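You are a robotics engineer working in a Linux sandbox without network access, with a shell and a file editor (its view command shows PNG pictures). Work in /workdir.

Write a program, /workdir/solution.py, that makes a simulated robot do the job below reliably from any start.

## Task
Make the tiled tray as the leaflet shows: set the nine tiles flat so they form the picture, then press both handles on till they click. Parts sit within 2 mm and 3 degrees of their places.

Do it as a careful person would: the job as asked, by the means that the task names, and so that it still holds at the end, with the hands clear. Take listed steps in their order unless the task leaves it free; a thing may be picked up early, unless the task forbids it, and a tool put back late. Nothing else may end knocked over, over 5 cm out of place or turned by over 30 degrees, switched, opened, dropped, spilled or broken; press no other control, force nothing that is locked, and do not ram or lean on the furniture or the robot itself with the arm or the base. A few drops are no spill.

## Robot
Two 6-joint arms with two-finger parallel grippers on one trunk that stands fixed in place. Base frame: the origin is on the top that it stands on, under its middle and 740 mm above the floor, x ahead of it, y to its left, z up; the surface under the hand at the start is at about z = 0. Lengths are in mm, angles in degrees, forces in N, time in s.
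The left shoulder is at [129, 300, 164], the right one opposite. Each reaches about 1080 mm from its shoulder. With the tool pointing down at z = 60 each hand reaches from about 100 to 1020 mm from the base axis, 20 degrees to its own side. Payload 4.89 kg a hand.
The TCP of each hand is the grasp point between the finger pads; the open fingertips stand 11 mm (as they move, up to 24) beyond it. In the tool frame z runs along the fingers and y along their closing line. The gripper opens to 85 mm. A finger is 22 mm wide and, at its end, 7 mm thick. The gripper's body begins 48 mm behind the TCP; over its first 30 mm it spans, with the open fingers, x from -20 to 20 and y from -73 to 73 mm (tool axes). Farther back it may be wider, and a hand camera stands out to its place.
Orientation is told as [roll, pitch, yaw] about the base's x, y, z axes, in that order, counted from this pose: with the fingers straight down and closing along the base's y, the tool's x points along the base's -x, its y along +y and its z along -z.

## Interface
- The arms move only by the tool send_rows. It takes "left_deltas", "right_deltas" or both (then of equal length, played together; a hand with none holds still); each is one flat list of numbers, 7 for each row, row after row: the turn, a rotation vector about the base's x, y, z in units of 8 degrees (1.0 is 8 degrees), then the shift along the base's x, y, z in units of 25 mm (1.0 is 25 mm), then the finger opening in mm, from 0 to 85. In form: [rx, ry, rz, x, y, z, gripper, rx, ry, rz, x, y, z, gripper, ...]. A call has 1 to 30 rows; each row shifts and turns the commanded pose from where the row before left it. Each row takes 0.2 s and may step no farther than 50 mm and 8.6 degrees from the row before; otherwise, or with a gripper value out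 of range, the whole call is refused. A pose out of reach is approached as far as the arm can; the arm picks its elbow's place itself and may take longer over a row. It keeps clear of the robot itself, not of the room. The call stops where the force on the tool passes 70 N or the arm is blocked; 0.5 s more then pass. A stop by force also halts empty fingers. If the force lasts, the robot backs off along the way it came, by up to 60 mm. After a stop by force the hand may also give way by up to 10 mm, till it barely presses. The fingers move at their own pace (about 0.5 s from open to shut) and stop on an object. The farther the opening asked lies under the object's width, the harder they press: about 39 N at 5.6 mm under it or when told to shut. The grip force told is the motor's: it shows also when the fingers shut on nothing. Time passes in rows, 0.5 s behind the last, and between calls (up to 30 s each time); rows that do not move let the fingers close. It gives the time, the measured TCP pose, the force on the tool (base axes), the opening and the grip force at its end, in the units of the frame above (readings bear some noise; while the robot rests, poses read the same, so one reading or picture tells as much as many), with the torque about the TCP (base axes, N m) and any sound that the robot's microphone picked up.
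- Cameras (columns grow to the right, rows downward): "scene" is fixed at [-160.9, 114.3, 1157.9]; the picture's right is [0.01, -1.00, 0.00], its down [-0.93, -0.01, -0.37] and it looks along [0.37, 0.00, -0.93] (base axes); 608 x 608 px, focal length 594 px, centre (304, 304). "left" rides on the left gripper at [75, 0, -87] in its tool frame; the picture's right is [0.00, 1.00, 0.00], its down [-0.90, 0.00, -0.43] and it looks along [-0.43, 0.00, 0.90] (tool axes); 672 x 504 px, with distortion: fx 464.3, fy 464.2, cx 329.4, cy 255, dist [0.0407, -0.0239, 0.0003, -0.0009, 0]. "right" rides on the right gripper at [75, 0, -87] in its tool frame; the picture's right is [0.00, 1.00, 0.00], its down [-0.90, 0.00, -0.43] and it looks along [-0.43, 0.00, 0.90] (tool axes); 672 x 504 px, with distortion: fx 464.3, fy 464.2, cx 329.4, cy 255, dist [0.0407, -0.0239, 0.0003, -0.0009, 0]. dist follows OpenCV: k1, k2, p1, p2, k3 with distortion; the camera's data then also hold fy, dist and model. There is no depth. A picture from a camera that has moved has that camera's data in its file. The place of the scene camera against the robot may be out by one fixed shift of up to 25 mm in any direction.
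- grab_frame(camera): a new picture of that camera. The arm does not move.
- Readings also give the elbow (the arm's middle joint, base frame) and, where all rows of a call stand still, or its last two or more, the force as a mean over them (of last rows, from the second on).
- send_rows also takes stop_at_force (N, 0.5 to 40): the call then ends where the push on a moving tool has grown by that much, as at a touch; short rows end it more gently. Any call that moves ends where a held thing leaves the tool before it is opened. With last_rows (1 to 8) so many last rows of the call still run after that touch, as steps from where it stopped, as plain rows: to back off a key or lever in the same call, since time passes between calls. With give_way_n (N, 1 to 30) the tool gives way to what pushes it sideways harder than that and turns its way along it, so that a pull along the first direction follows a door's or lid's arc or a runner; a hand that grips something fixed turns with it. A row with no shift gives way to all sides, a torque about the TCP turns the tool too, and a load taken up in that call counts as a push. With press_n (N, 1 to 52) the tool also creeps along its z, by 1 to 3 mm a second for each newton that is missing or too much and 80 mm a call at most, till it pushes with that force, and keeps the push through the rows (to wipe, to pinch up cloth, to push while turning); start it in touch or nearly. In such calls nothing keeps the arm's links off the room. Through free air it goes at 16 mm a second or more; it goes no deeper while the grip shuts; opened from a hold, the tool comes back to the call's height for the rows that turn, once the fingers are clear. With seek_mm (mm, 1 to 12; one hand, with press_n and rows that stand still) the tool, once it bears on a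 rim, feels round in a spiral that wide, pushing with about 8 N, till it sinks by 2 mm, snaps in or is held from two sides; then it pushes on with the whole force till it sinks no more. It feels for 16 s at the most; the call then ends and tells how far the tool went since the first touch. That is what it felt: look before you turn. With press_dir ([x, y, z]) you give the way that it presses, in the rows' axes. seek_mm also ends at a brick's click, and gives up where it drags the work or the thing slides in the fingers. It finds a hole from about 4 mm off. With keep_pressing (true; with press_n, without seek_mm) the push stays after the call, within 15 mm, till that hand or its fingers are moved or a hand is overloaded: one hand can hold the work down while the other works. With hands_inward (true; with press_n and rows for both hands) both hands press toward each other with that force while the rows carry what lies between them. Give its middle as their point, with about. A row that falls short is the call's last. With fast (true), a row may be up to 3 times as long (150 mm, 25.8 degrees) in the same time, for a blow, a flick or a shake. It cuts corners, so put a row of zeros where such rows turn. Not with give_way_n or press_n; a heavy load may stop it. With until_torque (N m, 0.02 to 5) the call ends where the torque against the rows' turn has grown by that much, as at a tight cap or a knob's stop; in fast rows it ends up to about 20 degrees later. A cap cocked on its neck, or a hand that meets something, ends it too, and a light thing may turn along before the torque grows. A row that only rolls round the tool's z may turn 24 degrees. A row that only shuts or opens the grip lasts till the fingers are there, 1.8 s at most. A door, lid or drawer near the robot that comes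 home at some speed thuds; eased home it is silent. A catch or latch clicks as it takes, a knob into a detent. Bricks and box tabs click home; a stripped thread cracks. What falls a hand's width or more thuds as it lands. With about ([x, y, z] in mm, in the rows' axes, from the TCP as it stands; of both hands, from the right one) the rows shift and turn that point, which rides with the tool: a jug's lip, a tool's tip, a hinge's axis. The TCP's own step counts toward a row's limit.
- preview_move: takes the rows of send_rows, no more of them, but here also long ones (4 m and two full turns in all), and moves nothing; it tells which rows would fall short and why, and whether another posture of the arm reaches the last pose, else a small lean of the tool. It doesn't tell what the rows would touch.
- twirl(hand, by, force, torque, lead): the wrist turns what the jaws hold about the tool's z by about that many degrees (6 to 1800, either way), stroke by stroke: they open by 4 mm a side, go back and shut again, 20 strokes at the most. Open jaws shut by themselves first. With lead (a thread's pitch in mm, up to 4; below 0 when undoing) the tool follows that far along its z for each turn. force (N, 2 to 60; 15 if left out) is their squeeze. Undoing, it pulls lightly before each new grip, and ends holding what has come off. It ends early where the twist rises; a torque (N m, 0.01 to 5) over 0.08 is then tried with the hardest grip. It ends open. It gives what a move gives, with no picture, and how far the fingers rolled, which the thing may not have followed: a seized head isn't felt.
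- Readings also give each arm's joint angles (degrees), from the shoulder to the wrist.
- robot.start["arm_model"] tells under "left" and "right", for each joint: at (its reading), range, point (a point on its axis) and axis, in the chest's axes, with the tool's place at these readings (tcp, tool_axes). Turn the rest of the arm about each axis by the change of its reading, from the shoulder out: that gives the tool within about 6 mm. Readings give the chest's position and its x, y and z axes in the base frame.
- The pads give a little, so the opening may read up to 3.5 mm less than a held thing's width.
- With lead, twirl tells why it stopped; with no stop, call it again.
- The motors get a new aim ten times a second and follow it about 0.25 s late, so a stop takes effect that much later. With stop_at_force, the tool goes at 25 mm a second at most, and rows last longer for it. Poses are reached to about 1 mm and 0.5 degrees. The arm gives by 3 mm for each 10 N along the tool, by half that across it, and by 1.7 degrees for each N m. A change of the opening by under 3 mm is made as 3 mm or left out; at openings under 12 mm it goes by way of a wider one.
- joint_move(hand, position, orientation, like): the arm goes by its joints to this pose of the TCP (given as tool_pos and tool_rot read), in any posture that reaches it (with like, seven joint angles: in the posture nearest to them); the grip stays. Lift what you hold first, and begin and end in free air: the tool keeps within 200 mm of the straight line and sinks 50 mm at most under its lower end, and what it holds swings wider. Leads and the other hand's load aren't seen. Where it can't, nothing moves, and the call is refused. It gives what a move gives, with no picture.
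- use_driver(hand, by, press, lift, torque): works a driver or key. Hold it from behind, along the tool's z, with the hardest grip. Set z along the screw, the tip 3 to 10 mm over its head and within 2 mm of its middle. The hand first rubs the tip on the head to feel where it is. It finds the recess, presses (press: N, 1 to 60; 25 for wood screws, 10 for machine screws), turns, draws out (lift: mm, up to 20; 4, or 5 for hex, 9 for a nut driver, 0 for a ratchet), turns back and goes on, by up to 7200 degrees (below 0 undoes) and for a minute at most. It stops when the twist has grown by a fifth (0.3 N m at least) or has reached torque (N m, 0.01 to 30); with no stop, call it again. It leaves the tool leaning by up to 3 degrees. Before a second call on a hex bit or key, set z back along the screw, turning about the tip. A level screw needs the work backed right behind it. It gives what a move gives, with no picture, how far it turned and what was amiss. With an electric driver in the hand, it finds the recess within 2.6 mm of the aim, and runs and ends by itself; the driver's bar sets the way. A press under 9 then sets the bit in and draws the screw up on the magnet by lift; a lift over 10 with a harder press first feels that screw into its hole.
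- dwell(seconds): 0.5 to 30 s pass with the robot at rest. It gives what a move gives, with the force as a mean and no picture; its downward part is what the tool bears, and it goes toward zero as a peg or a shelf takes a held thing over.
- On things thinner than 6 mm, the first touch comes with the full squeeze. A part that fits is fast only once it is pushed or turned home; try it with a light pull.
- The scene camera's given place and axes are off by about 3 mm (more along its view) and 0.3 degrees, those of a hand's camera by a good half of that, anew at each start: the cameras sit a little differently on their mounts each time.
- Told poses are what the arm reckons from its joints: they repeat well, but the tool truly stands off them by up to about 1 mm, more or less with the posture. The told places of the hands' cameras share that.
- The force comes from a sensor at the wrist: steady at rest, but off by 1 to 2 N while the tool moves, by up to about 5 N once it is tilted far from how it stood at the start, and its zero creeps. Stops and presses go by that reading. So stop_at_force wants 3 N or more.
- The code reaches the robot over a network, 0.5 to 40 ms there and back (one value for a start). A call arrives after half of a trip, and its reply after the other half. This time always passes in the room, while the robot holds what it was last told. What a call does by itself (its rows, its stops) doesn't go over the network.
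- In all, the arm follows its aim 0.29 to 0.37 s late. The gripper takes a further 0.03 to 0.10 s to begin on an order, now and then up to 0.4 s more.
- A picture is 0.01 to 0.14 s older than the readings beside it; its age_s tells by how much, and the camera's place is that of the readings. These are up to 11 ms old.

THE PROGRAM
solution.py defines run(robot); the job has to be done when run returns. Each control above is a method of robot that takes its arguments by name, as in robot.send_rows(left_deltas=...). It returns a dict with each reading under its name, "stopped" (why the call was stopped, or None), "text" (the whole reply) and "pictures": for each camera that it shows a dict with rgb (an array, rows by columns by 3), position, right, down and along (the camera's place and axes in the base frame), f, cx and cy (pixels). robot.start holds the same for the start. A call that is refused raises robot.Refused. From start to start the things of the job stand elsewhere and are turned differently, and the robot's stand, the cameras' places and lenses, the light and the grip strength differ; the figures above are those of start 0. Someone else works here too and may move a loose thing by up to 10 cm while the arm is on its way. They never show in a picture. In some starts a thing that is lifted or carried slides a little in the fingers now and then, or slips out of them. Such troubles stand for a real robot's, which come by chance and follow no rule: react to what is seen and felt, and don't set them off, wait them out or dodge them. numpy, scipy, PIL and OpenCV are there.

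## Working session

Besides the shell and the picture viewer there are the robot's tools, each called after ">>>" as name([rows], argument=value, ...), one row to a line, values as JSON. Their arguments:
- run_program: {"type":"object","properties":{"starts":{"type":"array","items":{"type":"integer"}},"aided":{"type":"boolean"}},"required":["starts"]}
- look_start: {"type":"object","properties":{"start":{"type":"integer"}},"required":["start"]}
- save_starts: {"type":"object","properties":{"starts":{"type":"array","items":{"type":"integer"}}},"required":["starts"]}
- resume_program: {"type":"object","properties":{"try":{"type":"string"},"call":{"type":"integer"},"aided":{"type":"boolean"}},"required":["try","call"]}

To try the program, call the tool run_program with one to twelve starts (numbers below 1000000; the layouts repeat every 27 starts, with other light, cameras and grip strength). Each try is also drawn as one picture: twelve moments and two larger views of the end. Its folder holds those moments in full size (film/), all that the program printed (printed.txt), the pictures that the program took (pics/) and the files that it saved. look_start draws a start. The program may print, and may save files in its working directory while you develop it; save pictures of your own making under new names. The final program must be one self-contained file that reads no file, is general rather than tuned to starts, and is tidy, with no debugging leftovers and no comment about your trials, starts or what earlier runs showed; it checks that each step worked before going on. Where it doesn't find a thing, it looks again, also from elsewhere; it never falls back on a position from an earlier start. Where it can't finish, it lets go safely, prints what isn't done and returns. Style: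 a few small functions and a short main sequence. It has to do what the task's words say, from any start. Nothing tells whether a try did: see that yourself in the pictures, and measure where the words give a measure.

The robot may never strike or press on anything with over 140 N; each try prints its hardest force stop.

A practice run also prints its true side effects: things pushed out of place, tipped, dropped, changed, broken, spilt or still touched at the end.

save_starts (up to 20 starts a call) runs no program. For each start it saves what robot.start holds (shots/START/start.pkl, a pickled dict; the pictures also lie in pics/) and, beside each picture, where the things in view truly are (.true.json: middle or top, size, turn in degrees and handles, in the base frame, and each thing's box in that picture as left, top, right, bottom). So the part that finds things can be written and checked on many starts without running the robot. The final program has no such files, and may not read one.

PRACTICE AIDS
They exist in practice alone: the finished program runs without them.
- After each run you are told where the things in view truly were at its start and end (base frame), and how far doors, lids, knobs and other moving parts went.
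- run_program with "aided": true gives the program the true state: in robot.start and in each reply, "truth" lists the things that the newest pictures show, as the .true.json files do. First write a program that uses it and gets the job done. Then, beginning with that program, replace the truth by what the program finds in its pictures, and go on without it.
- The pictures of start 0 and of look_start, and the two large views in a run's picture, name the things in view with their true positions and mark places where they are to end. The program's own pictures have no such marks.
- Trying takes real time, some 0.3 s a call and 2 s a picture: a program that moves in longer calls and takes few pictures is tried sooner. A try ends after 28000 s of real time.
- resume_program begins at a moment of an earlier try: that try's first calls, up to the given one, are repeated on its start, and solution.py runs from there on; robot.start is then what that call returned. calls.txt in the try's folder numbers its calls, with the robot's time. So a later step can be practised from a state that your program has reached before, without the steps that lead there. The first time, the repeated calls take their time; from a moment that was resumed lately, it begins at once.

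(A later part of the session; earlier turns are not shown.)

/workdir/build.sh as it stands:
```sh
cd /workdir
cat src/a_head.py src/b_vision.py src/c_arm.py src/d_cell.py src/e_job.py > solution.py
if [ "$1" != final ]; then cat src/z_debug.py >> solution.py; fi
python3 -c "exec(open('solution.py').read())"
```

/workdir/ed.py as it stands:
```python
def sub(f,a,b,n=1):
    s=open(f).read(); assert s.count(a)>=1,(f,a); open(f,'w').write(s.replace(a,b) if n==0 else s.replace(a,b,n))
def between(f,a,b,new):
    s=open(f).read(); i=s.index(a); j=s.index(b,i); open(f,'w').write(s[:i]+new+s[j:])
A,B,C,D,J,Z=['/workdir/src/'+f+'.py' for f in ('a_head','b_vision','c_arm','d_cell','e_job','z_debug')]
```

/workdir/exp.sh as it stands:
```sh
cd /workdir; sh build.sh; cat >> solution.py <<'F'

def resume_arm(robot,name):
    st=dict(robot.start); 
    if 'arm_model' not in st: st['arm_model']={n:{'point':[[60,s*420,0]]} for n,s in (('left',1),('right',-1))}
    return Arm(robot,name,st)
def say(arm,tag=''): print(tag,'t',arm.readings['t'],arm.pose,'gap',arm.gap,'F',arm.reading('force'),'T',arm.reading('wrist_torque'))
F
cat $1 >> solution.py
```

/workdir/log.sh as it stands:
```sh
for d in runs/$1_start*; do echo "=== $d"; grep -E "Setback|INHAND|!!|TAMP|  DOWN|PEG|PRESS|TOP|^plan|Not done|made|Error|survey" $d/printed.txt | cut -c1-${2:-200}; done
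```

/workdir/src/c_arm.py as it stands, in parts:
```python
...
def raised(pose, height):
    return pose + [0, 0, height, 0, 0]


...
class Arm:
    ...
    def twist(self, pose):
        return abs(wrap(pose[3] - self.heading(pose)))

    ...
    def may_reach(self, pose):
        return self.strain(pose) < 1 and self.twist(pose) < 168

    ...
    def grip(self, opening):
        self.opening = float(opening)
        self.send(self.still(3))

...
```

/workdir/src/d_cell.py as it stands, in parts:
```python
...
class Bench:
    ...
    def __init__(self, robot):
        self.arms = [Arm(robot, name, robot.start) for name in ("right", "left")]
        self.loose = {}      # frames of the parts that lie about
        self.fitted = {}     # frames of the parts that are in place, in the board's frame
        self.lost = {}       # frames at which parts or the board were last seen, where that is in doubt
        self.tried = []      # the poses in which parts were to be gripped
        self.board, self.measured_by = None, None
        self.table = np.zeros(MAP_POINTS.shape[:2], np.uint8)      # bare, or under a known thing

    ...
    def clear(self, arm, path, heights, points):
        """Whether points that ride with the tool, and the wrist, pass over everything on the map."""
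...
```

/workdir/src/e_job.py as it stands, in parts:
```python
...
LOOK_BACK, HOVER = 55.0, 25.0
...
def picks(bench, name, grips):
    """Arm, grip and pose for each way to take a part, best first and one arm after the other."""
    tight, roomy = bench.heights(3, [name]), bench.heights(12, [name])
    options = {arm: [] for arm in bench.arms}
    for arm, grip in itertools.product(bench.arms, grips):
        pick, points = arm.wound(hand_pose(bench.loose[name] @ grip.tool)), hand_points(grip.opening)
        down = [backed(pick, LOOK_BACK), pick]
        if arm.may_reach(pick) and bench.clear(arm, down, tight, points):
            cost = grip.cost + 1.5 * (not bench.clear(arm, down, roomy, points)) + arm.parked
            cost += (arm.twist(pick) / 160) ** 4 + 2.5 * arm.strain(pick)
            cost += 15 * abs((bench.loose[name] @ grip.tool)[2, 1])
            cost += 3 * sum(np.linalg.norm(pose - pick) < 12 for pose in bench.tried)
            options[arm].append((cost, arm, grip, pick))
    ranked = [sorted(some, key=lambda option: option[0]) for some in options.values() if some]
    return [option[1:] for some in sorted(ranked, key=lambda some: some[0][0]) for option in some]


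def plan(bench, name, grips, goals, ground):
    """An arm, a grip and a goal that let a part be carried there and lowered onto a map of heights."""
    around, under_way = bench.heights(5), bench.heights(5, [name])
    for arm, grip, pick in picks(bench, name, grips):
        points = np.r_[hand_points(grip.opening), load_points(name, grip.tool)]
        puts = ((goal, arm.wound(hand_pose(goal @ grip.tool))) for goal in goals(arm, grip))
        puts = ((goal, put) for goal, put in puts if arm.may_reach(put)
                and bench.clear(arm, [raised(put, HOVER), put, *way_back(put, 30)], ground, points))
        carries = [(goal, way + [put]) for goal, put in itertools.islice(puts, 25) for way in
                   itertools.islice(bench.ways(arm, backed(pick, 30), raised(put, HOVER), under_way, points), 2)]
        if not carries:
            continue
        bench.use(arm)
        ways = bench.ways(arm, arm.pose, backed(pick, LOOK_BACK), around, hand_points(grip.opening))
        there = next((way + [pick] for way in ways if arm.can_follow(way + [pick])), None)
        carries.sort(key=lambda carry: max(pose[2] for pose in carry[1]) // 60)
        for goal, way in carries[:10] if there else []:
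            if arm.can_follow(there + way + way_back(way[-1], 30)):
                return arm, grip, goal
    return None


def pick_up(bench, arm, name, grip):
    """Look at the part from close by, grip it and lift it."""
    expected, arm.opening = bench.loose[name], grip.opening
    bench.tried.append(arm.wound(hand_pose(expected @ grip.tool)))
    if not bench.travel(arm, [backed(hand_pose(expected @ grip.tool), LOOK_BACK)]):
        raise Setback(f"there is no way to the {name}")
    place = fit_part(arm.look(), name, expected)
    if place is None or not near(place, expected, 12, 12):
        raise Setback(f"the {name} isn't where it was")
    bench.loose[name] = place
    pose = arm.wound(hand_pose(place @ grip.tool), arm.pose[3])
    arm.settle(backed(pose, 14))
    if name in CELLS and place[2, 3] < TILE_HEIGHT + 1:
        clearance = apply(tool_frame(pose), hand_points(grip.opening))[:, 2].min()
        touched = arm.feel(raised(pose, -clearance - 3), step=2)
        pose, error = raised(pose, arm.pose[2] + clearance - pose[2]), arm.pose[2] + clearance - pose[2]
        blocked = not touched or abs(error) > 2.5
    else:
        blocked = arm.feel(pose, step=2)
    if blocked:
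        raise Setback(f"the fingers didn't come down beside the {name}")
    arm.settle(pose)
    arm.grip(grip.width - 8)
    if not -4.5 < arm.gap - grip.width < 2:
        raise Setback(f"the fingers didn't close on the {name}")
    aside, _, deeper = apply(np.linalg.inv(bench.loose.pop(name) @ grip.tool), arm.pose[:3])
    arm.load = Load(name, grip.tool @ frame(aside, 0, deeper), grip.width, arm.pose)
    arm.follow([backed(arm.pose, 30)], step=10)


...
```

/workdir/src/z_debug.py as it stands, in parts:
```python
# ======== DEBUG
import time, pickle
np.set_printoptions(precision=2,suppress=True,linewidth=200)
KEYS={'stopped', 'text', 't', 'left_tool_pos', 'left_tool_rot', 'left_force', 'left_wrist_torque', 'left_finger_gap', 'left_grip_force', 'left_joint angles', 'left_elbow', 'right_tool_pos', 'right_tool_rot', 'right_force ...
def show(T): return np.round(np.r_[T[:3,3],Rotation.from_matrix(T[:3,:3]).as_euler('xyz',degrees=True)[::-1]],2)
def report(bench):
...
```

```bash
cd /workdir && python3 - <<'E'
exec(open('ed.py').read())
between(J,'        if arm.may_reach(pick) and bench.clear','            options[arm].append','''        tries = sum(np.linalg.norm(pose - pick) < 12 for pose in bench.tried[name])
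        if tries < 2 and all(map(arm.may_reach, down)) and bench.clear(arm, down, tight, points):
            cost = grip.cost + 1.5 * (not bench.clear(arm, down, roomy, points)) + arm.parked + 3 * tries
            cost += (arm.twist(pick) / 160) ** 4 + 2.5 * max(map(arm.strain, down))
            cost += 15 * abs((bench.loose[name] @ grip.tool)[2, 1])
''')
sub(J,'bench.tried.append(','bench.tried[name].append(')
sub(D,'''        self.tried = []      # the poses in which parts were to be gripped
''','''        self.tried = collections.defaultdict(list)      # the poses in which each part was to be gripped
''')
sub(J,'''        puts = ((goal, put) for goal, put in puts if arm.may_reach(put)
''','''        puts = ((goal, put) for goal, put in puts if arm.may_reach(put) and arm.may_reach(raised(put, HOVER))
''')
s=open(Z).read()
s=s.replace("def show(T)","""import builtins
_logf=open('log.txt','w') if os.path.basename(os.getcwd())!='workdir' else None
def print(*a):
    if _logf: builtins.print(*a,file=_logf,flush=True)
    if str(a[0]).startswith(('Setback','Not done','The tray')) or VERBOSE: builtins.print(*[str(x)[:90] if not VERBOSE else x for x in a])
VERBOSE=False
def show(T)""",1).replace('import time, pickle','import time, pickle, os')
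open(Z,'w').write(s)
E
sed -i 's/printed.txt/log.txt/' log.sh; sed -i 's/^def resume_arm/VERBOSE=True\ndef resume_arm/' exp.sh
cat > sum.sh <<'E'
for d in runs/$1_start*; do echo "== $d $(grep -oE ' t [0-9.]+' $d/log.txt | tail -1)"; grep -E "Setback|!!|: none|PEG 11|Not done|made" $d/log.txt | grep -v "'heard: snap'\]" | grep -v "fell short: stopped in row" | cut -c1-${2:-150} | uniq | head -24; done
E
sh build.sh
```

```text
(no output)
```

>>> run_program(starts=[7,10,11,13,14,15,16,17])

```text
start 7: the program ran to its end; ended at 797 s after 481 calls; force stops 0; side effects: none; picture: runs/025_start7/film.png
truly, at the start (base frame, mm): oak board middle [329.0, 21.0, 12.0], turned 179.0 degrees; sun tile middle [327.0, -165.0, 5.0], turned -54.0 degrees; swallow tile middle [438.0, -168.0, 5.0], turned 169.0 degrees; foresail tile middle [146.0, -91.0, 5.0], turned -176.0 degrees; mainsail tile middle [143.0, 45.0, 5.0], turned -23.0 degrees; lighthouse tile middle [413.0, 193.0, 5.0], turned -46.0 degrees; hull tile middle [424.0, -291.0, 5.0], turned -97.0 degrees; wave tile middle [241.0, 268.0, 5.0], turned -52.0 degrees; tray handle middle [362.0, 321.0, 8.0], turned -18.0 degrees; tray handle middle [208.0, -324.0, 8.0], turned -86.0 degrees; grout box middle [692.0, 457.0, 85.0], turned -86.0 degrees; leaflet middle [621.0, -54.0, 133.0], turned -83.0 degrees
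truly, at the end (base frame, mm): oak board middle [329.0, 21.0, 12.0], turned 179.0 degrees; sun tile middle [383.0, -34.0, 19.0], turned 179.0 degrees; flag tile middle [329.0, -33.0, 19.0], turned 180.0 degrees; swallow tile middle [274.0, -33.0, 19.0], turned 179.0 degrees; foresail tile middle [384.0, 20.0, 19.0], turned 179.0 degrees; mainsail tile middle [329.0, 20.0, 19.0], turned 180.0 degrees; lighthouse tile middle [275.0, 22.0, 19.0], turned 179.0 degrees; sardine tile middle [384.0, 75.0, 19.0], turned 179.0 degrees; hull tile middle [330.0, 75.0, 19.0], turned 179.0 degrees; wave tile middle [276.0, 76.0, 19.0], turned 179.0 degrees; tray handle middle [436.0, 19.0, 35.0], turned -1.0 degrees; tray handle middle [222.0, 22.0, 35.0], turned -1.0 degrees
Setback: the first handle isn't where it was
The tray is made.

start 10: the program ran to its end; ended at 744 s after 444 calls; force stops 0; side effects: none; picture: runs/025_start10/film.png
truly, at the start (base frame, mm): oak board middle [277.0, -131.0, 12.0], turned 4.0 degrees; sun tile middle [216.0, -294.0, 5.0], turned -3.0 degrees; flag tile middle [124.0, 238.0, 5.0], turned -56.0 degrees; swallow tile middle [302.0, 48.0, 5.0], turned -133.0 degrees; foresail tile middle [229.0, -388.0, 5.0], turned -69.0 degrees; mainsail tile middle [136.0, 105.0, 5.0], turned 85.0 degrees; lighthouse tile middle [303.0, 156.0, 5.0], turned -26.0 degrees; hull tile middle [409.0, -365.0, 5.0], turned 6.0 degrees; wave tile middle [437.0, 37.0, 5.0], turned 106.0 degrees; tray handle middle [421.0, 146.0, 8.0], turned 51.0 degrees; tray handle middle [427.0, -549.0, 8.0], turned 156.0 degrees; leaflet middle [599.0, -249.0, 133.0], turned -87.0 degrees; grout box middle [692.0, 357.0, 85.0], turned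 -86.0 degrees
truly, at the end (base frame, mm): oak board middle [277.0, -131.0, 12.0], turned 4.0 degrees; sun tile middle [335.0, -181.0, 19.0], turned -176.0 degrees; flag tile middle [280.0, -185.0, 19.0], turned -176.0 degrees; swallow tile middle [226.0, -188.0, 19.0], turned -176.0 degrees; foresail tile middle [331.0, -128.0, 19.0], turned -177.0 degrees; mainsail tile middle [277.0, -131.0, 19.0], turned -176.0 degrees; lighthouse tile middle [223.0, -134.0, 19.0], turned -176.0 degrees; sardine tile middle [327.0, -74.0, 19.0], turned -176.0 degrees; hull tile middle [274.0, -77.0, 19.0], turned -176.0 degrees; wave tile middle [219.0, -81.0, 19.0], turned -176.0 degrees; tray handle middle [384.0, -124.0, 35.0], turned 4.0 degrees; tray handle middle [170.0, -138.0, 35.0], turned 3.0 degrees
Setback: the sardine isn't where it was
The tray is made.

start 11: the program ran to its end; ended at 708 s after 444 calls; force stops 0; side effects: none; picture: runs/025_start11/film.png
truly, at the start (base frame, mm): oak board middle [328.0, -84.0, 12.0], turned 178.0 degrees; sun tile middle [372.0, -359.0, 5.0], turned 94.0 degrees; flag tile middle [252.0, 204.0, 5.0], turned 110.0 degrees; swallow tile middle [463.0, 106.0, 5.0], turned -58.0 degrees; foresail tile middle [55.0, -150.0, 5.0], turned -82.0 degrees; mainsail tile middle [298.0, 108.0, 5.0], turned 43.0 degrees; lighthouse tile middle [455.0, 222.0, 5.0], turned -103.0 degrees; sardine tile middle [423.0, -259.0, 5.0], turned -111.0 degrees; hull tile middle [282.0, -509.0, 5.0], turned -48.0 degrees; wave tile middle [156.0, 135.0, 5.0], turned 166.0 degrees; tray handle middle [250.0, 362.0, 8.0], turned -111.0 degrees; tray handle middle [189.0, -351.0, 8.0], turned 122.0 degrees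; grout box middle [692.0, 407.0, 85.0], turned -86.0 degrees; leaflet middle [609.0, -175.0, 133.0], turned -100.0 degrees
truly, at the end (base frame, mm): oak board middle [328.0, -84.0, 12.0], turned 178.0 degrees; sun tile middle [276.0, -28.0, 19.0], turned -2.0 degrees; flag tile middle [330.0, -30.0, 19.0], turned -2.0 degrees; swallow tile middle [384.0, -32.0, 19.0], turned -2.0 degrees; foresail tile middle [274.0, -82.0, 19.0], turned -2.0 degrees; mainsail tile middle [328.0, -83.0, 19.0], turned -2.0 degrees; lighthouse tile middle [382.0, -86.0, 19.0], turned -2.0 degrees; sardine tile middle [272.0, -136.0, 19.0], turned -2.0 degrees; hull tile middle [326.0, -138.0, 19.0], turned -2.0 degrees; wave tile middle [380.0, -140.0, 19.0], turned -2.0 degrees; tray handle middle [221.0, -80.0, 35.0], turned 178.0 degrees; tray handle middle [435.0, -88.0, 35.0], turned 178.0 degrees
The tray is made.

start 13: the program ran to its end; ended at 814 s after 476 calls; force stops 0; side effects: none; picture: runs/025_start13/film.png
truly, at the start (base frame, mm): oak board middle [340.0, 50.0, 12.0], turned -93.0 degrees; sun tile middle [127.0, -6.0, 5.0], turned -156.0 degrees; swallow tile middle [275.0, 291.0, 5.0], turned 29.0 degrees; foresail tile middle [123.0, -290.0, 5.0], turned -102.0 degrees; mainsail tile middle [56.0, 182.0, 5.0], turned 109.0 degrees; lighthouse tile middle [372.0, 265.0, 5.0], turned -10.0 degrees; sardine tile middle [335.0, -159.0, 5.0], turned 27.0 degrees; hull tile middle [45.0, -145.0, 5.0], turned -151.0 degrees; wave tile middle [110.0, 288.0, 5.0], turned 48.0 degrees; tray handle middle [420.0, 462.0, 8.0], turned 116.0 degrees; tray handle middle [318.0, -342.0, 8.0], turned -10.0 degrees; leaflet middle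 [591.0, 17.0, 133.0], turned -97.0 degrees; grout box middle [692.0, 557.0, 85.0], turned -86.0 degrees
truly, at the end (base frame, mm): oak board middle [340.0, 50.0, 12.0], turned -93.0 degrees; sun tile middle [397.0, 101.0, 19.0], turned -94.0 degrees; flag tile middle [394.0, 47.0, 19.0], turned -93.0 degrees; swallow tile middle [391.0, -7.0, 19.0], turned -94.0 degrees; foresail tile middle [344.0, 104.0, 19.0], turned -93.0 degrees; mainsail tile middle [340.0, 50.0, 19.0], turned -93.0 degrees; lighthouse tile middle [337.0, -5.0, 19.0], turned -93.0 degrees; sardine tile middle [289.0, 107.0, 19.0], turned -93.0 degrees; hull tile middle [286.0, 53.0, 19.0], turned -94.0 degrees; wave tile middle [283.0, -1.0, 19.0], turned -94.0 degrees; tray handle middle [347.0, 157.0, 35.0], turned 87.0 degrees; tray handle middle [334.0, -57.0, 35.0], turned 86.0 degrees
Setback: the fingers didn't close on the sun
The tray is made.

start 14: the program ran to its end; ended at 672 s after 459 calls; force stops 0; side effects: none; picture: runs/025_start14/film.png
truly, at the start (base frame, mm): oak board middle [233.0, -129.0, 12.0], turned 0.0 degrees; sun tile middle [265.0, -322.0, 5.0], turned -179.0 degrees; flag tile middle [457.0, 273.0, 5.0], turned -6.0 degrees; swallow tile middle [299.0, 45.0, 5.0], turned 51.0 degrees; foresail tile middle [139.0, -315.0, 5.0], turned 178.0 degrees; mainsail tile middle [203.0, 45.0, 5.0], turned -97.0 degrees; lighthouse tile middle [102.0, 66.0, 5.0], turned -117.0 degrees; sardine tile middle [378.0, -431.0, 5.0], turned -117.0 degrees; hull tile middle [378.0, -348.0, 5.0], turned 11.0 degrees; wave tile middle [451.0, 4.0, 5.0], turned 75.0 degrees; tray handle middle [257.0, -544.0, 8.0], turned 56.0 degrees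; leaflet middle [610.0, -148.0, 133.0], turned -88.0 degrees; grout box middle [692.0, 358.0, 85.0], turned -86.0 degrees; felt pad box middle [642.0, -610.0, 55.0], turned -100.0 degrees; cork sheet box middle [642.0, -602.0, 20.0], turned -94.0 degrees
truly, at the end (base frame, mm): oak board middle [233.0, -129.0, 12.0], turned 0.0 degrees; sun tile middle [288.0, -182.0, 19.0], turned -179.0 degrees; flag tile middle [234.0, -183.0, 19.0], turned -180.0 degrees; swallow tile middle [179.0, -183.0, 19.0], turned -180.0 degrees; foresail tile middle [288.0, -128.0, 19.0], turned -179.0 degrees; mainsail tile middle [233.0, -129.0, 19.0], turned -180.0 degrees; lighthouse tile middle [179.0, -129.0, 19.0], turned -179.0 degrees; sardine tile middle [288.0, -74.0, 19.0], turned -180.0 degrees; hull tile middle [233.0, -74.0, 19.0], turned -179.0 degrees; wave tile middle [179.0, -74.0, 19.0], turned -180.0 degrees; tray handle middle [340.0, -128.0, 35.0], turned 0.0 degrees; tray handle middle [126.0, -129.0, 35.0], turned 1.0 degrees
Setback: the fingers didn't close on the sun
The tray is made.

start 15: the program ran to its end; ended at 853 s after 540 calls; force stops 0; side effects: none; picture: runs/025_start15/film.png
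truly, at the start (base frame, mm): oak board middle [297.0, -32.0, 12.0], turned -90.0 degrees; flag tile middle [251.0, 160.0, 5.0], turned -104.0 degrees; swallow tile middle [418.0, 357.0, 5.0], turned -43.0 degrees; foresail tile middle [74.0, -250.0, 5.0], turned -66.0 degrees; mainsail tile middle [430.0, 175.0, 5.0], turned 79.0 degrees; lighthouse tile middle [97.0, 82.0, 5.0], turned 155.0 degrees; sardine tile middle [406.0, -303.0, 5.0], turned 143.0 degrees; hull tile middle [290.0, -228.0, 5.0], turned 52.0 degrees; wave tile middle [454.0, -131.0, 5.0], turned -88.0 degrees; tray handle middle [160.0, 273.0, 8.0], turned -145.0 degrees; tray handle middle [273.0, -413.0, 8.0], turned -58.0 degrees; grout box middle [692.0, 457.0, 85.0], turned -86.0 degrees; leaflet middle [610.0, 50.0, 133.0], turned -91.0 degrees
truly, at the end (base frame, mm): oak board middle [297.0, -32.0, 12.0], turned -90.0 degrees; sun tile middle [351.0, 22.0, 19.0], turned -90.0 degrees; flag tile middle [351.0, -32.0, 19.0], turned -90.0 degrees; swallow tile middle [351.0, -86.0, 19.0], turned -90.0 degrees; foresail tile middle [298.0, 22.0, 19.0], turned -90.0 degrees; mainsail tile middle [297.0, -32.0, 19.0], turned -90.0 degrees; lighthouse tile middle [297.0, -87.0, 19.0], turned -90.0 degrees; sardine tile middle [243.0, 22.0, 19.0], turned -90.0 degrees; tray handle middle [297.0, 75.0, 35.0], turned 90.0 degrees
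Setback: the right arm fell short: stopped in row 4 (right hand): the held thing left the tool; the
Setback: the right arm fell short: stopped in row 6 (right hand): the held thing left the tool; the
Setback: the wave isn't where it was
Setback: the wave isn't where it was
The tray is made.

start 16: the program ran to its end; ended at 875 s after 558 calls; force stops 0; side effects: none; picture: runs/025_start16/film.png
truly, at the start (base frame, mm): oak board middle [291.0, 59.0, 12.0], turned -89.0 degrees; sun tile middle [349.0, -147.0, 5.0], turned 153.0 degrees; flag tile middle [255.0, 368.0, 5.0], turned 102.0 degrees; swallow tile middle [296.0, 236.0, 5.0], turned 122.0 degrees; foresail tile middle [241.0, -186.0, 5.0], turned 15.0 degrees; mainsail tile middle [312.0, 459.0, 5.0], turned -173.0 degrees; lighthouse tile middle [148.0, 43.0, 5.0], turned -74.0 degrees; hull tile middle [439.0, 47.0, 5.0], turned 158.0 degrees; wave tile middle [340.0, 320.0, 5.0], turned 98.0 degrees; tray handle middle [58.0, 278.0, 8.0], turned -155.0 degrees; tray handle middle [451.0, -264.0, 8.0], turned -51.0 degrees; leaflet middle [600.0, 85.0, 133.0], turned -90.0 degrees; grout box middle [692.0, 557.0, 85.0], turned -86.0 degrees
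truly, at the end (base frame, mm): oak board middle [292.0, 59.0, 12.0], turned -89.0 degrees; sun tile middle [345.0, 114.0, 19.0], turned -88.0 degrees; flag tile middle [346.0, 60.0, 19.0], turned -88.0 degrees; swallow tile middle [347.0, 7.0, 19.0], turned -89.0 degrees; foresail tile middle [290.0, 113.0, 19.0], turned -89.0 degrees; mainsail tile middle [292.0, 59.0, 19.0], turned -89.0 degrees; lighthouse tile middle [293.0, 5.0, 19.0], turned -89.0 degrees; sardine tile middle [236.0, 112.0, 19.0], turned -89.0 degrees; hull tile middle [237.0, 57.0, 19.0], turned -89.0 degrees; wave tile middle [238.0, 4.0, 19.0], turned -88.0 degrees; tray handle middle [289.0, 166.0, 35.0], turned -89.0 degrees; tray handle middle [294.0, -48.0, 35.0], turned -89.0 degrees
Setback: the fingers didn't close on the foresail
Setback: the first handle has moved in the fingers
Setback: the second handle has moved in the fingers
The tray is made.

start 17: the program ran to its end; ended at 894 s after 531 calls; force stops 0; side effects: none; picture: runs/025_start17/film.png
truly, at the start (base frame, mm): oak board middle [191.0, -79.0, 12.0], turned -88.0 degrees; sun tile middle [342.0, -373.0, 5.0], turned -32.0 degrees; flag tile middle [-14.0, 88.0, 5.0], turned 82.0 degrees; swallow tile middle [181.0, 105.0, 5.0], turned -63.0 degrees; foresail tile middle [336.0, -520.0, 5.0], turned 47.0 degrees; mainsail tile middle [218.0, 229.0, 5.0], turned -16.0 degrees; lighthouse tile middle [83.0, 225.0, 5.0], turned 147.0 degrees; sardine tile middle [26.0, -115.0, 5.0], turned -69.0 degrees; hull tile middle [351.0, -158.0, 5.0], turned -176.0 degrees; wave tile middle [345.0, -13.0, 5.0], turned 76.0 degrees; tray handle middle [316.0, 218.0, 8.0], turned 137.0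 degrees; tray handle middle [9.0, -288.0, 8.0], turned 171.0 degrees; leaflet middle [507.0, -17.0, 133.0], turned -87.0 degrees; grout box middle [592.0, 407.0, 85.0], turned -86.0 degrees
truly, at the end (base frame, mm): oak board middle [192.0, -79.0, 12.0], turned -88.0 degrees; sun tile middle [244.0, -23.0, 19.0], turned -88.0 degrees; flag tile middle [245.0, -78.0, 19.0], turned -88.0 degrees; swallow tile middle [247.0, -132.0, 19.0], turned -88.0 degrees; foresail tile middle [190.0, -25.0, 19.0], turned -88.0 degrees; mainsail tile middle [192.0, -79.0, 19.0], turned -88.0 degrees; lighthouse tile middle [194.0, -133.0, 19.0], turned -88.0 degrees; sardine tile middle [135.0, -27.0, 19.0], turned -88.0 degrees; hull tile middle [138.0, -82.0, 19.0], turned -88.0 degrees; wave tile middle [140.0, -136.0, 19.0], turned -88.0 degrees; tray handle middle [195.0, -186.0, 35.0], turned 92.0 degrees; tray handle middle [188.0, 28.0, 35.0], turned 92.0 degrees
Setback: the fingers didn't come down beside the sardine
Setback: the fingers didn't come down beside the sardine
The tray is made.
```

```bash
cd /workdir && sh sum.sh 025 130; grep -B4 -A1 "come down" runs/025_start17/log.txt | cut -c1-200; grep "plan sardine" runs/025_start17/log.txt | cut -c1-150; grep -E "plan wave|wave \[|fit wave|Setback" runs/025_start15/log.txt | cut -c1-150 | head -20; grep -B3 "moved in" runs/025_start16/log.txt | cut -c1-150
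```

```text
== runs/025_start10  t 727.8
plan sardine: none previews 57 looks 41 t 388.9 cpu 51
Setback: the sardine isn't where it was
The tray is made.
== runs/025_start11  t 691.5
plan hull: none previews 68 looks 47 t 447.1 cpu 59
The tray is made.
== runs/025_start13  t 798.0
Setback: the fingers didn't close on the sun
plan flag: none previews 40 looks 31 t 246.9 cpu 50
plan mainsail: none previews 61 looks 42 t 390.0 cpu 56
The tray is made.
== runs/025_start14  t 653.9
Setback: the fingers didn't close on the sun
plan foresail: none previews 67 looks 27 t 235.3 cpu 50
The tray is made.
== runs/025_start15  t 836.9
   !! t 422.6 right [ 456.  -130.7   51.     2.2   -0.1] gap 42.0 ['stopped in row 4 (right hand): the held thing left the tool; t
   !! t 445.3 right [312.2 -91.2  57.1   0.2  -0.1] gap 42.4 ['stopped in row 6 (right hand): the held thing left the tool; the co
plan wave: none previews 83 looks 59 t 528.6 cpu 77
Setback: the wave isn't where it was
plan wave: none previews 88 looks 62 t 543.1 cpu 81
Setback: the wave isn't where it was
plan second handle: none previews 120 looks 78 t 741.7 cpu 93
The tray is made.
== runs/025_start16  t 861.3
Setback: the fingers didn't close on the foresail
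plan mainsail: none previews 57 looks 41 t 378.6 cpu 55
Setback: the first handle has moved in the fingers
plan second handle: none previews 123 looks 64 t 697.4 cpu 72
Setback: the second handle has moved in the fingers
The tray is made.
== runs/025_start17  t 876.1
Setback: the fingers didn't come down beside the sardine
The tray is made.
== runs/025_start7  t 778.6
plan first handle: none previews 75 looks 52 t 519.3 cpu 66
Setback: the first handle isn't where it was
plan first handle: none previews 85 looks 57 t 560.0 cpu 72
The tray is made.
    fit mainsail look 55 [-0.57  0.6   0.   -0.01  0.    0.  ] 0.98
  SEAT [-0.57  0.6   0.   -0.01  0.    0.  ]
plan sardine: right pick [  26.19 -116.74   21.5    21.65    0.  ] put [134.57 -27.16  35.5    2.22   0.  ] previews 74 looks 55 t 518.6 cpu 118
    fit sardine look 56 [-1.72  1.14  0.    0.04  0.    0.  ] 0.97
Setback: the fingers didn't come down beside the sardine
survey: looks 57 board [191.14 -79.51   0.   -87.78   0.     0.  ] missing []
--
    fit lighthouse look 58 [-0.24  0.12  0.    0.41  0.    0.  ] 0.96
    fit mainsail look 58 [-0.31  0.28  0.    0.17  0.    0.  ] 0.96
plan sardine: right pick [  26.49 -114.92   21.5  -158.36    0.  ] put [ 135.13  -27.07   35.5  -177.86    0.  ] previews 80 looks 58 t 535.6 cpu 119
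    fit sardine look 59 [-0.03 -0.24  0.    0.07  0.    0.  ] 0.93
Setback: the fingers didn't come down beside the sardine
survey: looks 60 board [191.63 -79.49   0.   -87.86   0.     0.  ] missing []
plan sardine: right pick [  26.19 -116.74   21.5    21.65    0.  ] put [134.57 -27.16  35.5    2.22   0.  ] previews 74 looks 55 t 518.6 cpu 118
plan sardine: right pick [  26.49 -114.92   21.5  -158.36    0.  ] put [ 135.13  -27.07   35.5  -177.86    0.  ] previews 80 looks 58 t 535.6 cpu 119
plan sardine: right pick [  26.66 -114.91   21.5   111.62    0.  ] put [135.01 -27.15  35.5   92.09   0.  ] previews 122 looks 61 t 570.5 cpu 124
   wave [ 455.29 -129.74   10.    -88.04    0.      0.  ]
plan wave: right pick [ 455.29 -129.74   21.5     1.96    0.  ] put [241.64 -87.03  35.5   -0.14   0.  ] previews 62 looks 43 t 408.3 cpu 62
    fit wave look 44 [0.79 0.09 0.   0.18 0.   0.  ] 0.98
Setback: the right arm fell short: stopped in row 4 (right hand): the held thing left the tool; the commanded pose is now the measured one
   wave [ 453.78 -130.12   10.    -88.42    0.      0.  ]
plan wave: right pick [ 453.78 -130.12   21.5     1.58    0.  ] put [242.11 -86.83  35.5   -0.18   0.  ] previews 67 looks 46 t 432.0 cpu 63
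    fit wave look 47 [0.07 0.7  0.   0.02 0.   0.  ] 0.99
Setback: the right arm fell short: stopped in row 6 (right hand): the held thing left the tool; the commanded pose is now the measured one
   wave [ 399.79 -117.21   17.47  -93.89  -19.12   21.61]
plan wave: none previews 83 looks 59 t 528.6 cpu 77
plan wave: right pick [ 404.59 -111.94   33.57   -3.89    8.39] put [ 440.39 -269.55   24.21    2.47   30.  ] previews 85 looks 59 t 528.6 cpu 78
    fit wave look 60 None 0.19
Setback: the wave isn't where it was
   wave [ 400.71 -116.38   18.45  -95.15   -4.43   24.44]
plan wave: none previews 88 looks 62 t 543.1 cpu 81
plan wave: right pick [ 408.74 -115.7    36.48   -5.15   20.56] put [ 419.16 -260.06   23.19  137.47   45.  ] previews 90 looks 62 t 543.1 cpu 82
    fit wave look 63 [ 0.05  0.58 -0.27  0.23  0.1   0.02] 0.60
plan wave: right pick [ 430.   -270.     21.5   -42.53    0.  ] put [242.04 -86.9   35.5  179.82   0.  ] previews 94 looks 63 t 566.8 cpu 83
    fit wave look 64 None 0.53
Setback: the wave isn't where it was
  picked first handle gap 13.9 dz [ 0.49 -0.   -0.16]
  aim board [-0.17  1.04 -0.02] held [  0.49  -0.    45.3  180.     0.   180.  ]
  TOP [-2.83 -0.24 12.7  -0.06  0.1 ]
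Setback: the first handle has moved in the fingers
--
  picked second handle gap 13.9 dz [-0.27  0.   -0.26]
  aim board [-0.05 -0.59  0.1 ] held [  -0.27    0.     45.2  -180.      0.   -180.  ]
  TOP [-3.86 -0.2  13.    0.14  0.1 ]
Setback: the second handle has moved in the fingers
```

>>> run_program(starts=[18,19,20,21,22,23,24,25,26])

```text
start 18: the program ran to its end; ended at 811 s after 503 calls; force stops 0; side effects: none; picture: runs/026_start18/film.png
truly, at the start (base frame, mm): oak board middle [211.0, -67.0, 12.0], turned 174.0 degrees; sun tile middle [16.0, -199.0, 5.0], turned 82.0 degrees; swallow tile middle [295.0, 332.0, 5.0], turned 78.0 degrees; foresail tile middle [172.0, -224.0, 5.0], turned -44.0 degrees; mainsail tile middle [178.0, 102.0, 5.0], turned -24.0 degrees; lighthouse tile middle [453.0, 240.0, 5.0], turned -57.0 degrees; sardine tile middle [230.0, -500.0, 5.0], turned 48.0 degrees; hull tile middle [442.0, -356.0, 5.0], turned -161.0 degrees; wave tile middle [315.0, 99.0, 5.0], turned 20.0 degrees; tray handle middle [206.0, 221.0, 8.0], turned 66.0 degrees; tray handle middle [157.0, -313.0, 21.0], turned -93.0 degrees; leaflet middle [533.0, -58.0, 133.0], turned -108.0 degrees; grout box middle [642.0, 457.0, 85.0], turned -86.0 degrees
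truly, at the end (base frame, mm): oak board middle [211.0, -66.0, 12.0], turned 174.0 degrees; sun tile middle [163.0, -7.0, 19.0], turned -6.0 degrees; flag tile middle [216.0, -12.0, 19.0], turned -6.0 degrees; swallow tile middle [271.0, -18.0, 19.0], turned -5.0 degrees; foresail tile middle [157.0, -60.0, 19.0], turned -6.0 degrees; mainsail tile middle [211.0, -66.0, 19.0], turned -6.0 degrees; lighthouse tile middle [265.0, -72.0, 19.0], turned -6.0 degrees; sardine tile middle [152.0, -115.0, 19.0], turned -6.0 degrees; hull tile middle [206.0, -121.0, 19.0], turned -6.0 degrees; wave tile middle [260.0, -126.0, 19.0], turned -6.0 degrees; tray handle middle [105.0, -56.0, 35.0], turned -6.0 degrees; tray handle middle [318.0, -77.0, 35.0], turned 174.0 degrees
Setback: the fingers didn't come down beside the flag
Setback: the second handle isn't where it was
The tray is made.

start 19: the program ran to its end; ended at 979 s after 617 calls; force stops 0; side effects: none; picture: runs/026_start19/film.png
truly, at the start (base frame, mm): oak board middle [178.0, -185.0, 12.0], turned 97.0 degrees; sun tile middle [354.0, -283.0, 5.0], turned -134.0 degrees; flag tile middle [122.0, 229.0, 5.0], turned 122.0 degrees; swallow tile middle [387.0, 102.0, 5.0], turned 123.0 degrees; foresail tile middle [367.0, -172.0, 5.0], turned 41.0 degrees; mainsail tile middle [420.0, -31.0, 5.0], turned -31.0 degrees; lighthouse tile middle [262.0, 4.0, 5.0], turned -51.0 degrees; sardine tile middle [217.0, -399.0, 5.0], turned -43.0 degrees; hull tile middle [367.0, -390.0, 5.0], turned 106.0 degrees; wave tile middle [139.0, 77.0, 5.0], turned 145.0 degrees; tray handle middle [379.0, 216.0, 8.0], turned 12.0 degrees; tray handle middle [435.0, -542.0, 8.0],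 turned -174.0 degrees; grout box middle [692.0, 308.0, 85.0], turned -86.0 degrees; leaflet middle [579.0, -109.0, 133.0], turned -91.0 degrees; felt pad box middle [642.0, -660.0, 55.0], turned -100.0 degrees; cork sheet box middle [642.0, -652.0, 20.0], turned -94.0 degrees
truly, at the end (base frame, mm): oak board middle [178.0, -185.0, 12.0], turned 97.0 degrees; sun tile middle [225.0, -124.0, 19.0], turned -83.0 degrees; flag tile middle [232.0, -178.0, 19.0], turned -82.0 degrees; swallow tile middle [239.0, -232.0, 19.0], turned -83.0 degrees; foresail tile middle [171.0, -132.0, 19.0], turned -83.0 degrees; mainsail tile middle [178.0, -185.0, 19.0], turned -83.0 degrees; lighthouse tile middle [184.0, -239.0, 19.0], turned -83.0 degrees; sardine tile middle [118.0, -139.0, 19.0], turned -83.0 degrees; hull tile middle [124.0, -193.0, 19.0], turned -83.0 degrees; wave tile middle [131.0, -245.0, 19.0], turned -83.0 degrees; tray handle middle [379.0, 216.0, 8.0], turned 12.0 degrees; tray handle middle [310.0, -570.0, 21.0], turned 31.0 degrees
Setback: the right arm fell short: stopped in row 5 (right hand): the held thing left the tool; the
Setback: the right arm fell short: stopped in row 7 (right hand): the held thing left the tool; the
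Setback: the fingers didn't close on the first handle
Not done: first handle, second handle.

start 20: the program ran to its end; ended at 829 s after 578 calls; force stops 0; side effects: none; picture: runs/026_start20/film.png
truly, at the start (base frame, mm): oak board middle [274.0, -141.0, 12.0], turned -90.0 degrees; sun tile middle [378.0, -507.0, 5.0], turned -55.0 degrees; flag tile middle [121.0, 257.0, 5.0], turned -15.0 degrees; swallow tile middle [252.0, 276.0, 5.0], turned -26.0 degrees; foresail tile middle [233.0, -438.0, 5.0], turned -45.0 degrees; mainsail tile middle [71.0, 97.0, 5.0], turned 51.0 degrees; lighthouse tile middle [181.0, 99.0, 5.0], turned 105.0 degrees; sardine tile middle [310.0, -324.0, 5.0], turned -147.0 degrees; wave tile middle [101.0, -161.0, 5.0], turned 10.0 degrees; tray handle middle [377.0, 147.0, 8.0], turned -99.0 degrees; tray handle middle [117.0, -292.0, 8.0], turned 8.0 degrees; grout box middle [642.0, 307.0, 85.0], turned -86.0 degrees; leaflet middle [556.0, -276.0, 133.0], turned -94.0 degrees
truly, at the end (base frame, mm): oak board middle [304.0, -112.0, 12.0], turned -74.0 degrees; sun tile middle [342.0, -45.0, 19.0], turned -75.0 degrees; flag tile middle [356.0, -97.0, 19.0], turned -74.0 degrees; swallow tile middle [371.0, -150.0, 19.0], turned -74.0 degrees; foresail tile middle [290.0, -59.0, 19.0], turned -74.0 degrees; mainsail tile middle [304.0, -112.0, 19.0], turned -74.0 degrees; lighthouse tile middle [319.0, -164.0, 19.0], turned -74.0 degrees; sardine tile middle [237.0, -74.0, 19.0], turned -74.0 degrees; hull tile middle [252.0, -126.0, 19.0], turned -74.0 degrees; wave tile middle [266.0, -178.0, 19.0], turned -74.0 degrees; tray handle middle [333.0, -215.0, 35.0], turned 106.0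 degrees; tray handle middle [275.0, -9.0, 35.0], turned 106.0 degrees
Setback: the fingers didn't close on the lighthouse
Setback: the board isn't where it was
The tray is made.

start 21: the program ran to its end; ended at 746 s after 457 calls; force stops 0; side effects: none; picture: runs/026_start21/film.png
truly, at the start (base frame, mm): oak board middle [227.0, -210.0, 12.0], turned -66.0 degrees; sun tile middle [439.0, -342.0, 5.0], turned -66.0 degrees; flag tile middle [332.0, 1.0, 5.0], turned -29.0 degrees; swallow tile middle [238.0, 31.0, 5.0], turned -71.0 degrees; foresail tile middle [349.0, -436.0, 5.0], turned -151.0 degrees; mainsail tile middle [134.0, 141.0, 5.0], turned -16.0 degrees; lighthouse tile middle [137.0, 51.0, 5.0], turned 24.0 degrees; sardine tile middle [240.0, -674.0, 5.0], turned 48.0 degrees; hull tile middle [337.0, -551.0, 5.0], turned 170.0 degrees; wave tile middle [438.0, -178.0, 5.0], turned 81.0 degrees; tray handle middle [286.0, 165.0, 8.0], turned 130.0 degrees; tray handle middle [233.0, -469.0, 8.0], turned 18.0 degrees; leaflet middle [614.0, -203.0, 133.0], turned -83.0 degrees; grout box middle [692.0, 308.0, 85.0], turned -86.0 degrees; felt pad box middle [642.0, -660.0, 55.0], turned -100.0 degrees; cork sheet box middle [642.0, -652.0, 20.0], turned -94.0 degrees
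truly, at the end (base frame, mm): oak board middle [227.0, -210.0, 12.0], turned -66.0 degrees; sun tile middle [254.0, -139.0, 19.0], turned -66.0 degrees; flag tile middle [276.0, -188.0, 19.0], turned -66.0 degrees; swallow tile middle [299.0, -238.0, 19.0], turned -66.0 degrees; foresail tile middle [204.0, -161.0, 19.0], turned -66.0 degrees; mainsail tile middle [227.0, -210.0, 19.0], turned -66.0 degrees; lighthouse tile middle [250.0, -260.0, 19.0], turned -66.0 degrees; hull tile middle [337.0, -551.0, 5.0], turned 170.0 degrees; wave tile middle [438.0, -178.0, 5.0], turned 81.0 degrees; tray handle middle [286.0, 165.0, 8.0], turned 130.0 degrees; tray handle middle [233.0, -469.0, 8.0], turned 18.0 degrees
Not done: sardine, wave, hull, first handle, second handle.

start 22: the program ran to its end; ended at 1244 s after 666 calls; force stops 0; side effects: none; picture: runs/026_start22/film.png
truly, at the start (base frame, mm): oak board middle [209.0, -72.0, 12.0], turned -3.0 degrees; sun tile middle [243.0, -455.0, 5.0], turned 165.0 degrees; flag tile middle [326.0, 258.0, 5.0], turned -84.0 degrees; swallow tile middle [364.0, 134.0, 5.0], turned 165.0 degrees; foresail tile middle [416.0, -200.0, 5.0], turned 56.0 degrees; mainsail tile middle [165.0, 174.0, 5.0], turned -77.0 degrees; lighthouse tile middle [414.0, 224.0, 5.0], turned -146.0 degrees; hull tile middle [316.0, -235.0, 5.0], turned -164.0 degrees; wave tile middle [282.0, 78.0, 5.0], turned -69.0 degrees; tray handle middle [405.0, 31.0, 8.0], turned -174.0 degrees; tray handle middle [447.0, -391.0, 8.0], turned -7.0 degrees; grout box middle [692.0, 457.0, 85.0], turned -86.0 degrees; leaflet middle [572.0, 96.0, 133.0], turned -87.0 degrees; felt pad box middle [642.0,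 -511.0, 55.0], turned -100.0 degrees
truly, at the end (base frame, mm): oak board middle [209.0, -72.0, 12.0], turned -3.0 degrees; sun tile middle [158.0, -15.0, 19.0], turned -3.0 degrees; flag tile middle [212.0, -17.0, 19.0], turned -3.0 degrees; swallow tile middle [266.0, -20.0, 19.0], turned -2.0 degrees; foresail tile middle [155.0, -69.0, 19.0], turned -2.0 degrees; mainsail tile middle [209.0, -72.0, 19.0], turned -3.0 degrees; lighthouse tile middle [263.0, -74.0, 19.0], turned -3.0 degrees; sardine tile middle [152.0, -124.0, 19.0], turned -3.0 degrees; hull tile middle [206.0, -126.0, 19.0], turned -3.0 degrees; wave tile middle [261.0, -129.0, 19.0], turned -3.0 degrees; tray handle middle [102.0, -67.0, 35.0], turned 177.0 degrees; tray handle middle [316.0, -77.0, 35.0], turned 177.0 degrees
Setback: the sun isn't to be seen
Setback: the sun isn't to be seen
Setback: the wave isn't where it was
Setback: the right arm fell short: stopped in row 4 (right hand): the held thing left the tool; the
The tray is made.

start 23: the program ran to its end; ended at 790 s after 547 calls; force stops 0; side effects: none; picture: runs/026_start23/film.png
truly, at the start (base frame, mm): oak board middle [264.0, -120.0, 12.0], turned -97.0 degrees; sun tile middle [273.0, -327.0, 5.0], turned -57.0 degrees; flag tile middle [184.0, 300.0, 5.0], turned -177.0 degrees; swallow tile middle [453.0, -131.0, 5.0], turned 67.0 degrees; foresail tile middle [212.0, -435.0, 5.0], turned -129.0 degrees; mainsail tile middle [447.0, 15.0, 5.0], turned -99.0 degrees; lighthouse tile middle [270.0, 105.0, 5.0], turned -175.0 degrees; sardine tile middle [92.0, -297.0, 5.0], turned -123.0 degrees; hull tile middle [231.0, -547.0, 5.0], turned -152.0 degrees; tray handle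 middle [343.0, 282.0, 8.0], turned -16.0 degrees; tray handle middle [398.0, -456.0, 8.0], turned 143.0 degrees; leaflet middle [624.0, -187.0, 133.0], turned -95.0 degrees; grout box middle [692.0, 358.0, 85.0], turned -86.0 degrees; felt pad box middle [642.0, -610.0, 55.0], turned -100.0 degrees; cork sheet box middle [642.0, -602.0, 20.0], turned -94.0 degrees
truly, at the end (base frame, mm): oak board middle [264.0, -120.0, 12.0], turned -97.0 degrees; sun tile middle [326.0, -73.0, 19.0], turned -97.0 degrees; flag tile middle [318.0, -127.0, 19.0], turned -97.0 degrees; swallow tile middle [311.0, -181.0, 19.0], turned -98.0 degrees; foresail tile middle [272.0, -66.0, 19.0], turned -97.0 degrees; mainsail tile middle [265.0, -120.0, 19.0], turned -97.0 degrees; lighthouse tile middle [258.0, -173.0, 19.0], turned -98.0 degrees; sardine tile middle [217.0, -59.0, 19.0], turned -97.0 degrees; wave tile middle [203.0, -167.0, 19.0], turned -97.0 degrees
The tray is made.

start 24: the program ran to its end; ended at 855 s after 634 calls; force stops 0; side effects: none; picture: runs/026_start24/film.png
truly, at the start (base frame, mm): oak board middle [297.0, 67.0, 12.0], turned -90.0 degrees; sun tile middle [76.0, -77.0, 5.0], turned 4.0 degrees; flag tile middle [39.0, 122.0, 5.0], turned -43.0 degrees; swallow tile middle [50.0, 246.0, 5.0], turned 20.0 degrees; mainsail tile middle [198.0, 393.0, 5.0], turned -45.0 degrees; lighthouse tile middle [450.0, 274.0, 5.0], turned -171.0 degrees; hull tile middle [143.0, -236.0, 5.0], turned 52.0 degrees; wave tile middle [138.0, 24.0, 5.0], turned -38.0 degrees; tray handle middle [301.0, 369.0, 8.0], turned -152.0 degrees; tray handle middle [443.0, 3.0, 8.0], turned -11.0 degrees; leaflet middle [601.0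, 109.0, 133.0], turned -93.0 degrees; grout box middle [692.0, 557.0, 85.0], turned -86.0 degrees
truly, at the end (base frame, mm): oak board middle [297.0, 67.0, 12.0], turned -90.0 degrees; sun tile middle [352.0, 122.0, 19.0], turned -90.0 degrees; flag tile middle [352.0, 68.0, 19.0], turned -90.0 degrees; swallow tile middle [351.0, 13.0, 19.0], turned -90.0 degrees; foresail tile middle [298.0, 121.0, 19.0], turned -90.0 degrees; mainsail tile middle [297.0, 67.0, 19.0], turned -90.0 degrees; lighthouse tile middle [297.0, 13.0, 19.0], turned -90.0 degrees; sardine tile middle [243.0, 121.0, 19.0], turned -90.0 degrees; hull tile middle [243.0, 67.0, 19.0], turned -90.0 degrees; wave tile middle [242.0, 14.0, 19.0], turned -90.0 degrees; tray handle middle [297.0, 174.0, 35.0], turned 90.0 degrees; tray handle middle [297.0, -40.0, 35.0], turned 90.0 degrees
Setback: the fingers didn't come down beside the mainsail
Setback: the fingers didn't come down beside the first handle
Setback: the fingers didn't come down beside the first handle
Setback: the left arm fell short: out of its reach
The tray is made.

start 25: the program ran to its end; ended at 738 s after 498 calls; force stops 0; side effects: none; picture: runs/026_start25/film.png
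truly, at the start (base frame, mm): oak board middle [323.0, -30.0, 12.0], turned -176.0 degrees; sun tile middle [153.0, -281.0, 5.0], turned -39.0 degrees; flag tile middle [261.0, 265.0, 5.0], turned -54.0 degrees; swallow tile middle [406.0, 155.0, 5.0], turned 20.0 degrees; foresail tile middle [359.0, -208.0, 5.0], turned 25.0 degrees; mainsail tile middle [310.0, 392.0, 5.0], turned -44.0 degrees; lighthouse tile middle [58.0, 272.0, 5.0], turned -176.0 degrees; sardine tile middle [262.0, -207.0, 5.0], turned 173.0 degrees; hull tile middle [215.0, -434.0, 5.0], turned -97.0 degrees; wave tile middle [287.0, 145.0, 5.0], turned -11.0 degrees; tray handle middle [95.0, 72.0, 8.0], turned -88.0 degrees; tray handle middle [364.0, -379.0, 8.0], turned 114.0 degrees; leaflet middle [569.0, 68.0, 133.0], turned -89.0 degrees; grout box middle [692.0, 457.0, 85.0], turned -86.0 degrees; door plate box middle [667.0, 934.0, 90.0], turned -100.0 degrees
truly, at the end (base frame, mm): oak board middle [323.0, -30.0, 12.0], turned -176.0 degrees; sun tile middle [381.0, -81.0, 19.0], turned -176.0 degrees; flag tile middle [326.0, -84.0, 19.0], turned -176.0 degrees; swallow tile middle [273.0, -88.0, 19.0], turned -176.0 degrees; foresail tile middle [377.0, -26.0, 19.0], turned -176.0 degrees; mainsail tile middle [324.0, -30.0, 19.0], turned -176.0 degrees; lighthouse tile middle [269.0, -34.0, 19.0], turned -176.0 degrees; sardine tile middle [374.0, 28.0, 19.0], turned -176.0 degrees; hull tile middle [319.0, 24.0, 19.0], turned -177.0 degrees; wave tile middle [265.0, 21.0, 19.0], turned -176.0 degrees; tray handle middle [430.0, -23.0, 35.0], turned 4.0 degrees; tray handle middle [216.0, -37.0, 35.0], turned 4.0 degrees
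Setback: the mainsail isn't in its pocket
Setback: the first handle isn't where it was
The tray is made.

start 26: the program ran to its end; ended at 729 s after 422 calls; force stops 0; side effects: none; picture: runs/026_start26/film.png
truly, at the start (base frame, mm): oak board middle [290.0, -43.0, 12.0], turned -89.0 degrees; sun tile middle [401.0, -282.0, 5.0], turned 135.0 degrees; flag tile middle [68.0, 142.0, 5.0], turned 25.0 degrees; swallow tile middle [233.0, 152.0, 5.0], turned 29.0 degrees; foresail tile middle [216.0, -302.0, 5.0], turned 79.0 degrees; mainsail tile middle [268.0, 327.0, 5.0], turned 87.0 degrees; lighthouse tile middle [335.0, 150.0, 5.0], turned -172.0 degrees; sardine tile middle [136.0, -94.0, 5.0], turned -53.0 degrees; hull tile middle [181.0, -224.0, 5.0], turned -71.0 degrees; wave tile middle [193.0, 273.0, 5.0], turned 176.0 degrees; tray handle middle [345.0, 306.0, 8.0], turned 178.0 degrees; tray handle middle [308.0, -423.0, 8.0], turned -10.0 degrees; grout box middle [692.0, 457.0, 85.0], turned -86.0 degrees; leaflet middle [599.0, 31.0, 133.0], turned -85.0 degrees
truly, at the end (base frame, mm): oak board middle [290.0, -43.0, 12.0], turned -89.0 degrees; sun tile middle [344.0, 12.0, 19.0], turned -89.0 degrees; flag tile middle [344.0, -42.0, 19.0], turned -89.0 degrees; swallow tile middle [346.0, -97.0, 19.0], turned -89.0 degrees; foresail tile middle [290.0, 12.0, 19.0], turned -89.0 degrees; mainsail tile middle [290.0, -43.0, 19.0], turned -89.0 degrees; lighthouse tile middle [291.0, -97.0, 19.0], turned -89.0 degrees; sardine tile middle [235.0, 10.0, 19.0], turned -89.0 degrees; hull tile middle [237.0, -44.0, 19.0], turned -89.0 degrees; wave tile middle [237.0, -98.0, 19.0], turned -89.0 degrees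; tray handle middle [288.0, 64.0, 35.0], turned 91.0 degrees; tray handle middle [292.0, -150.0, 35.0], turned 91.0 degrees
The tray is made.
```

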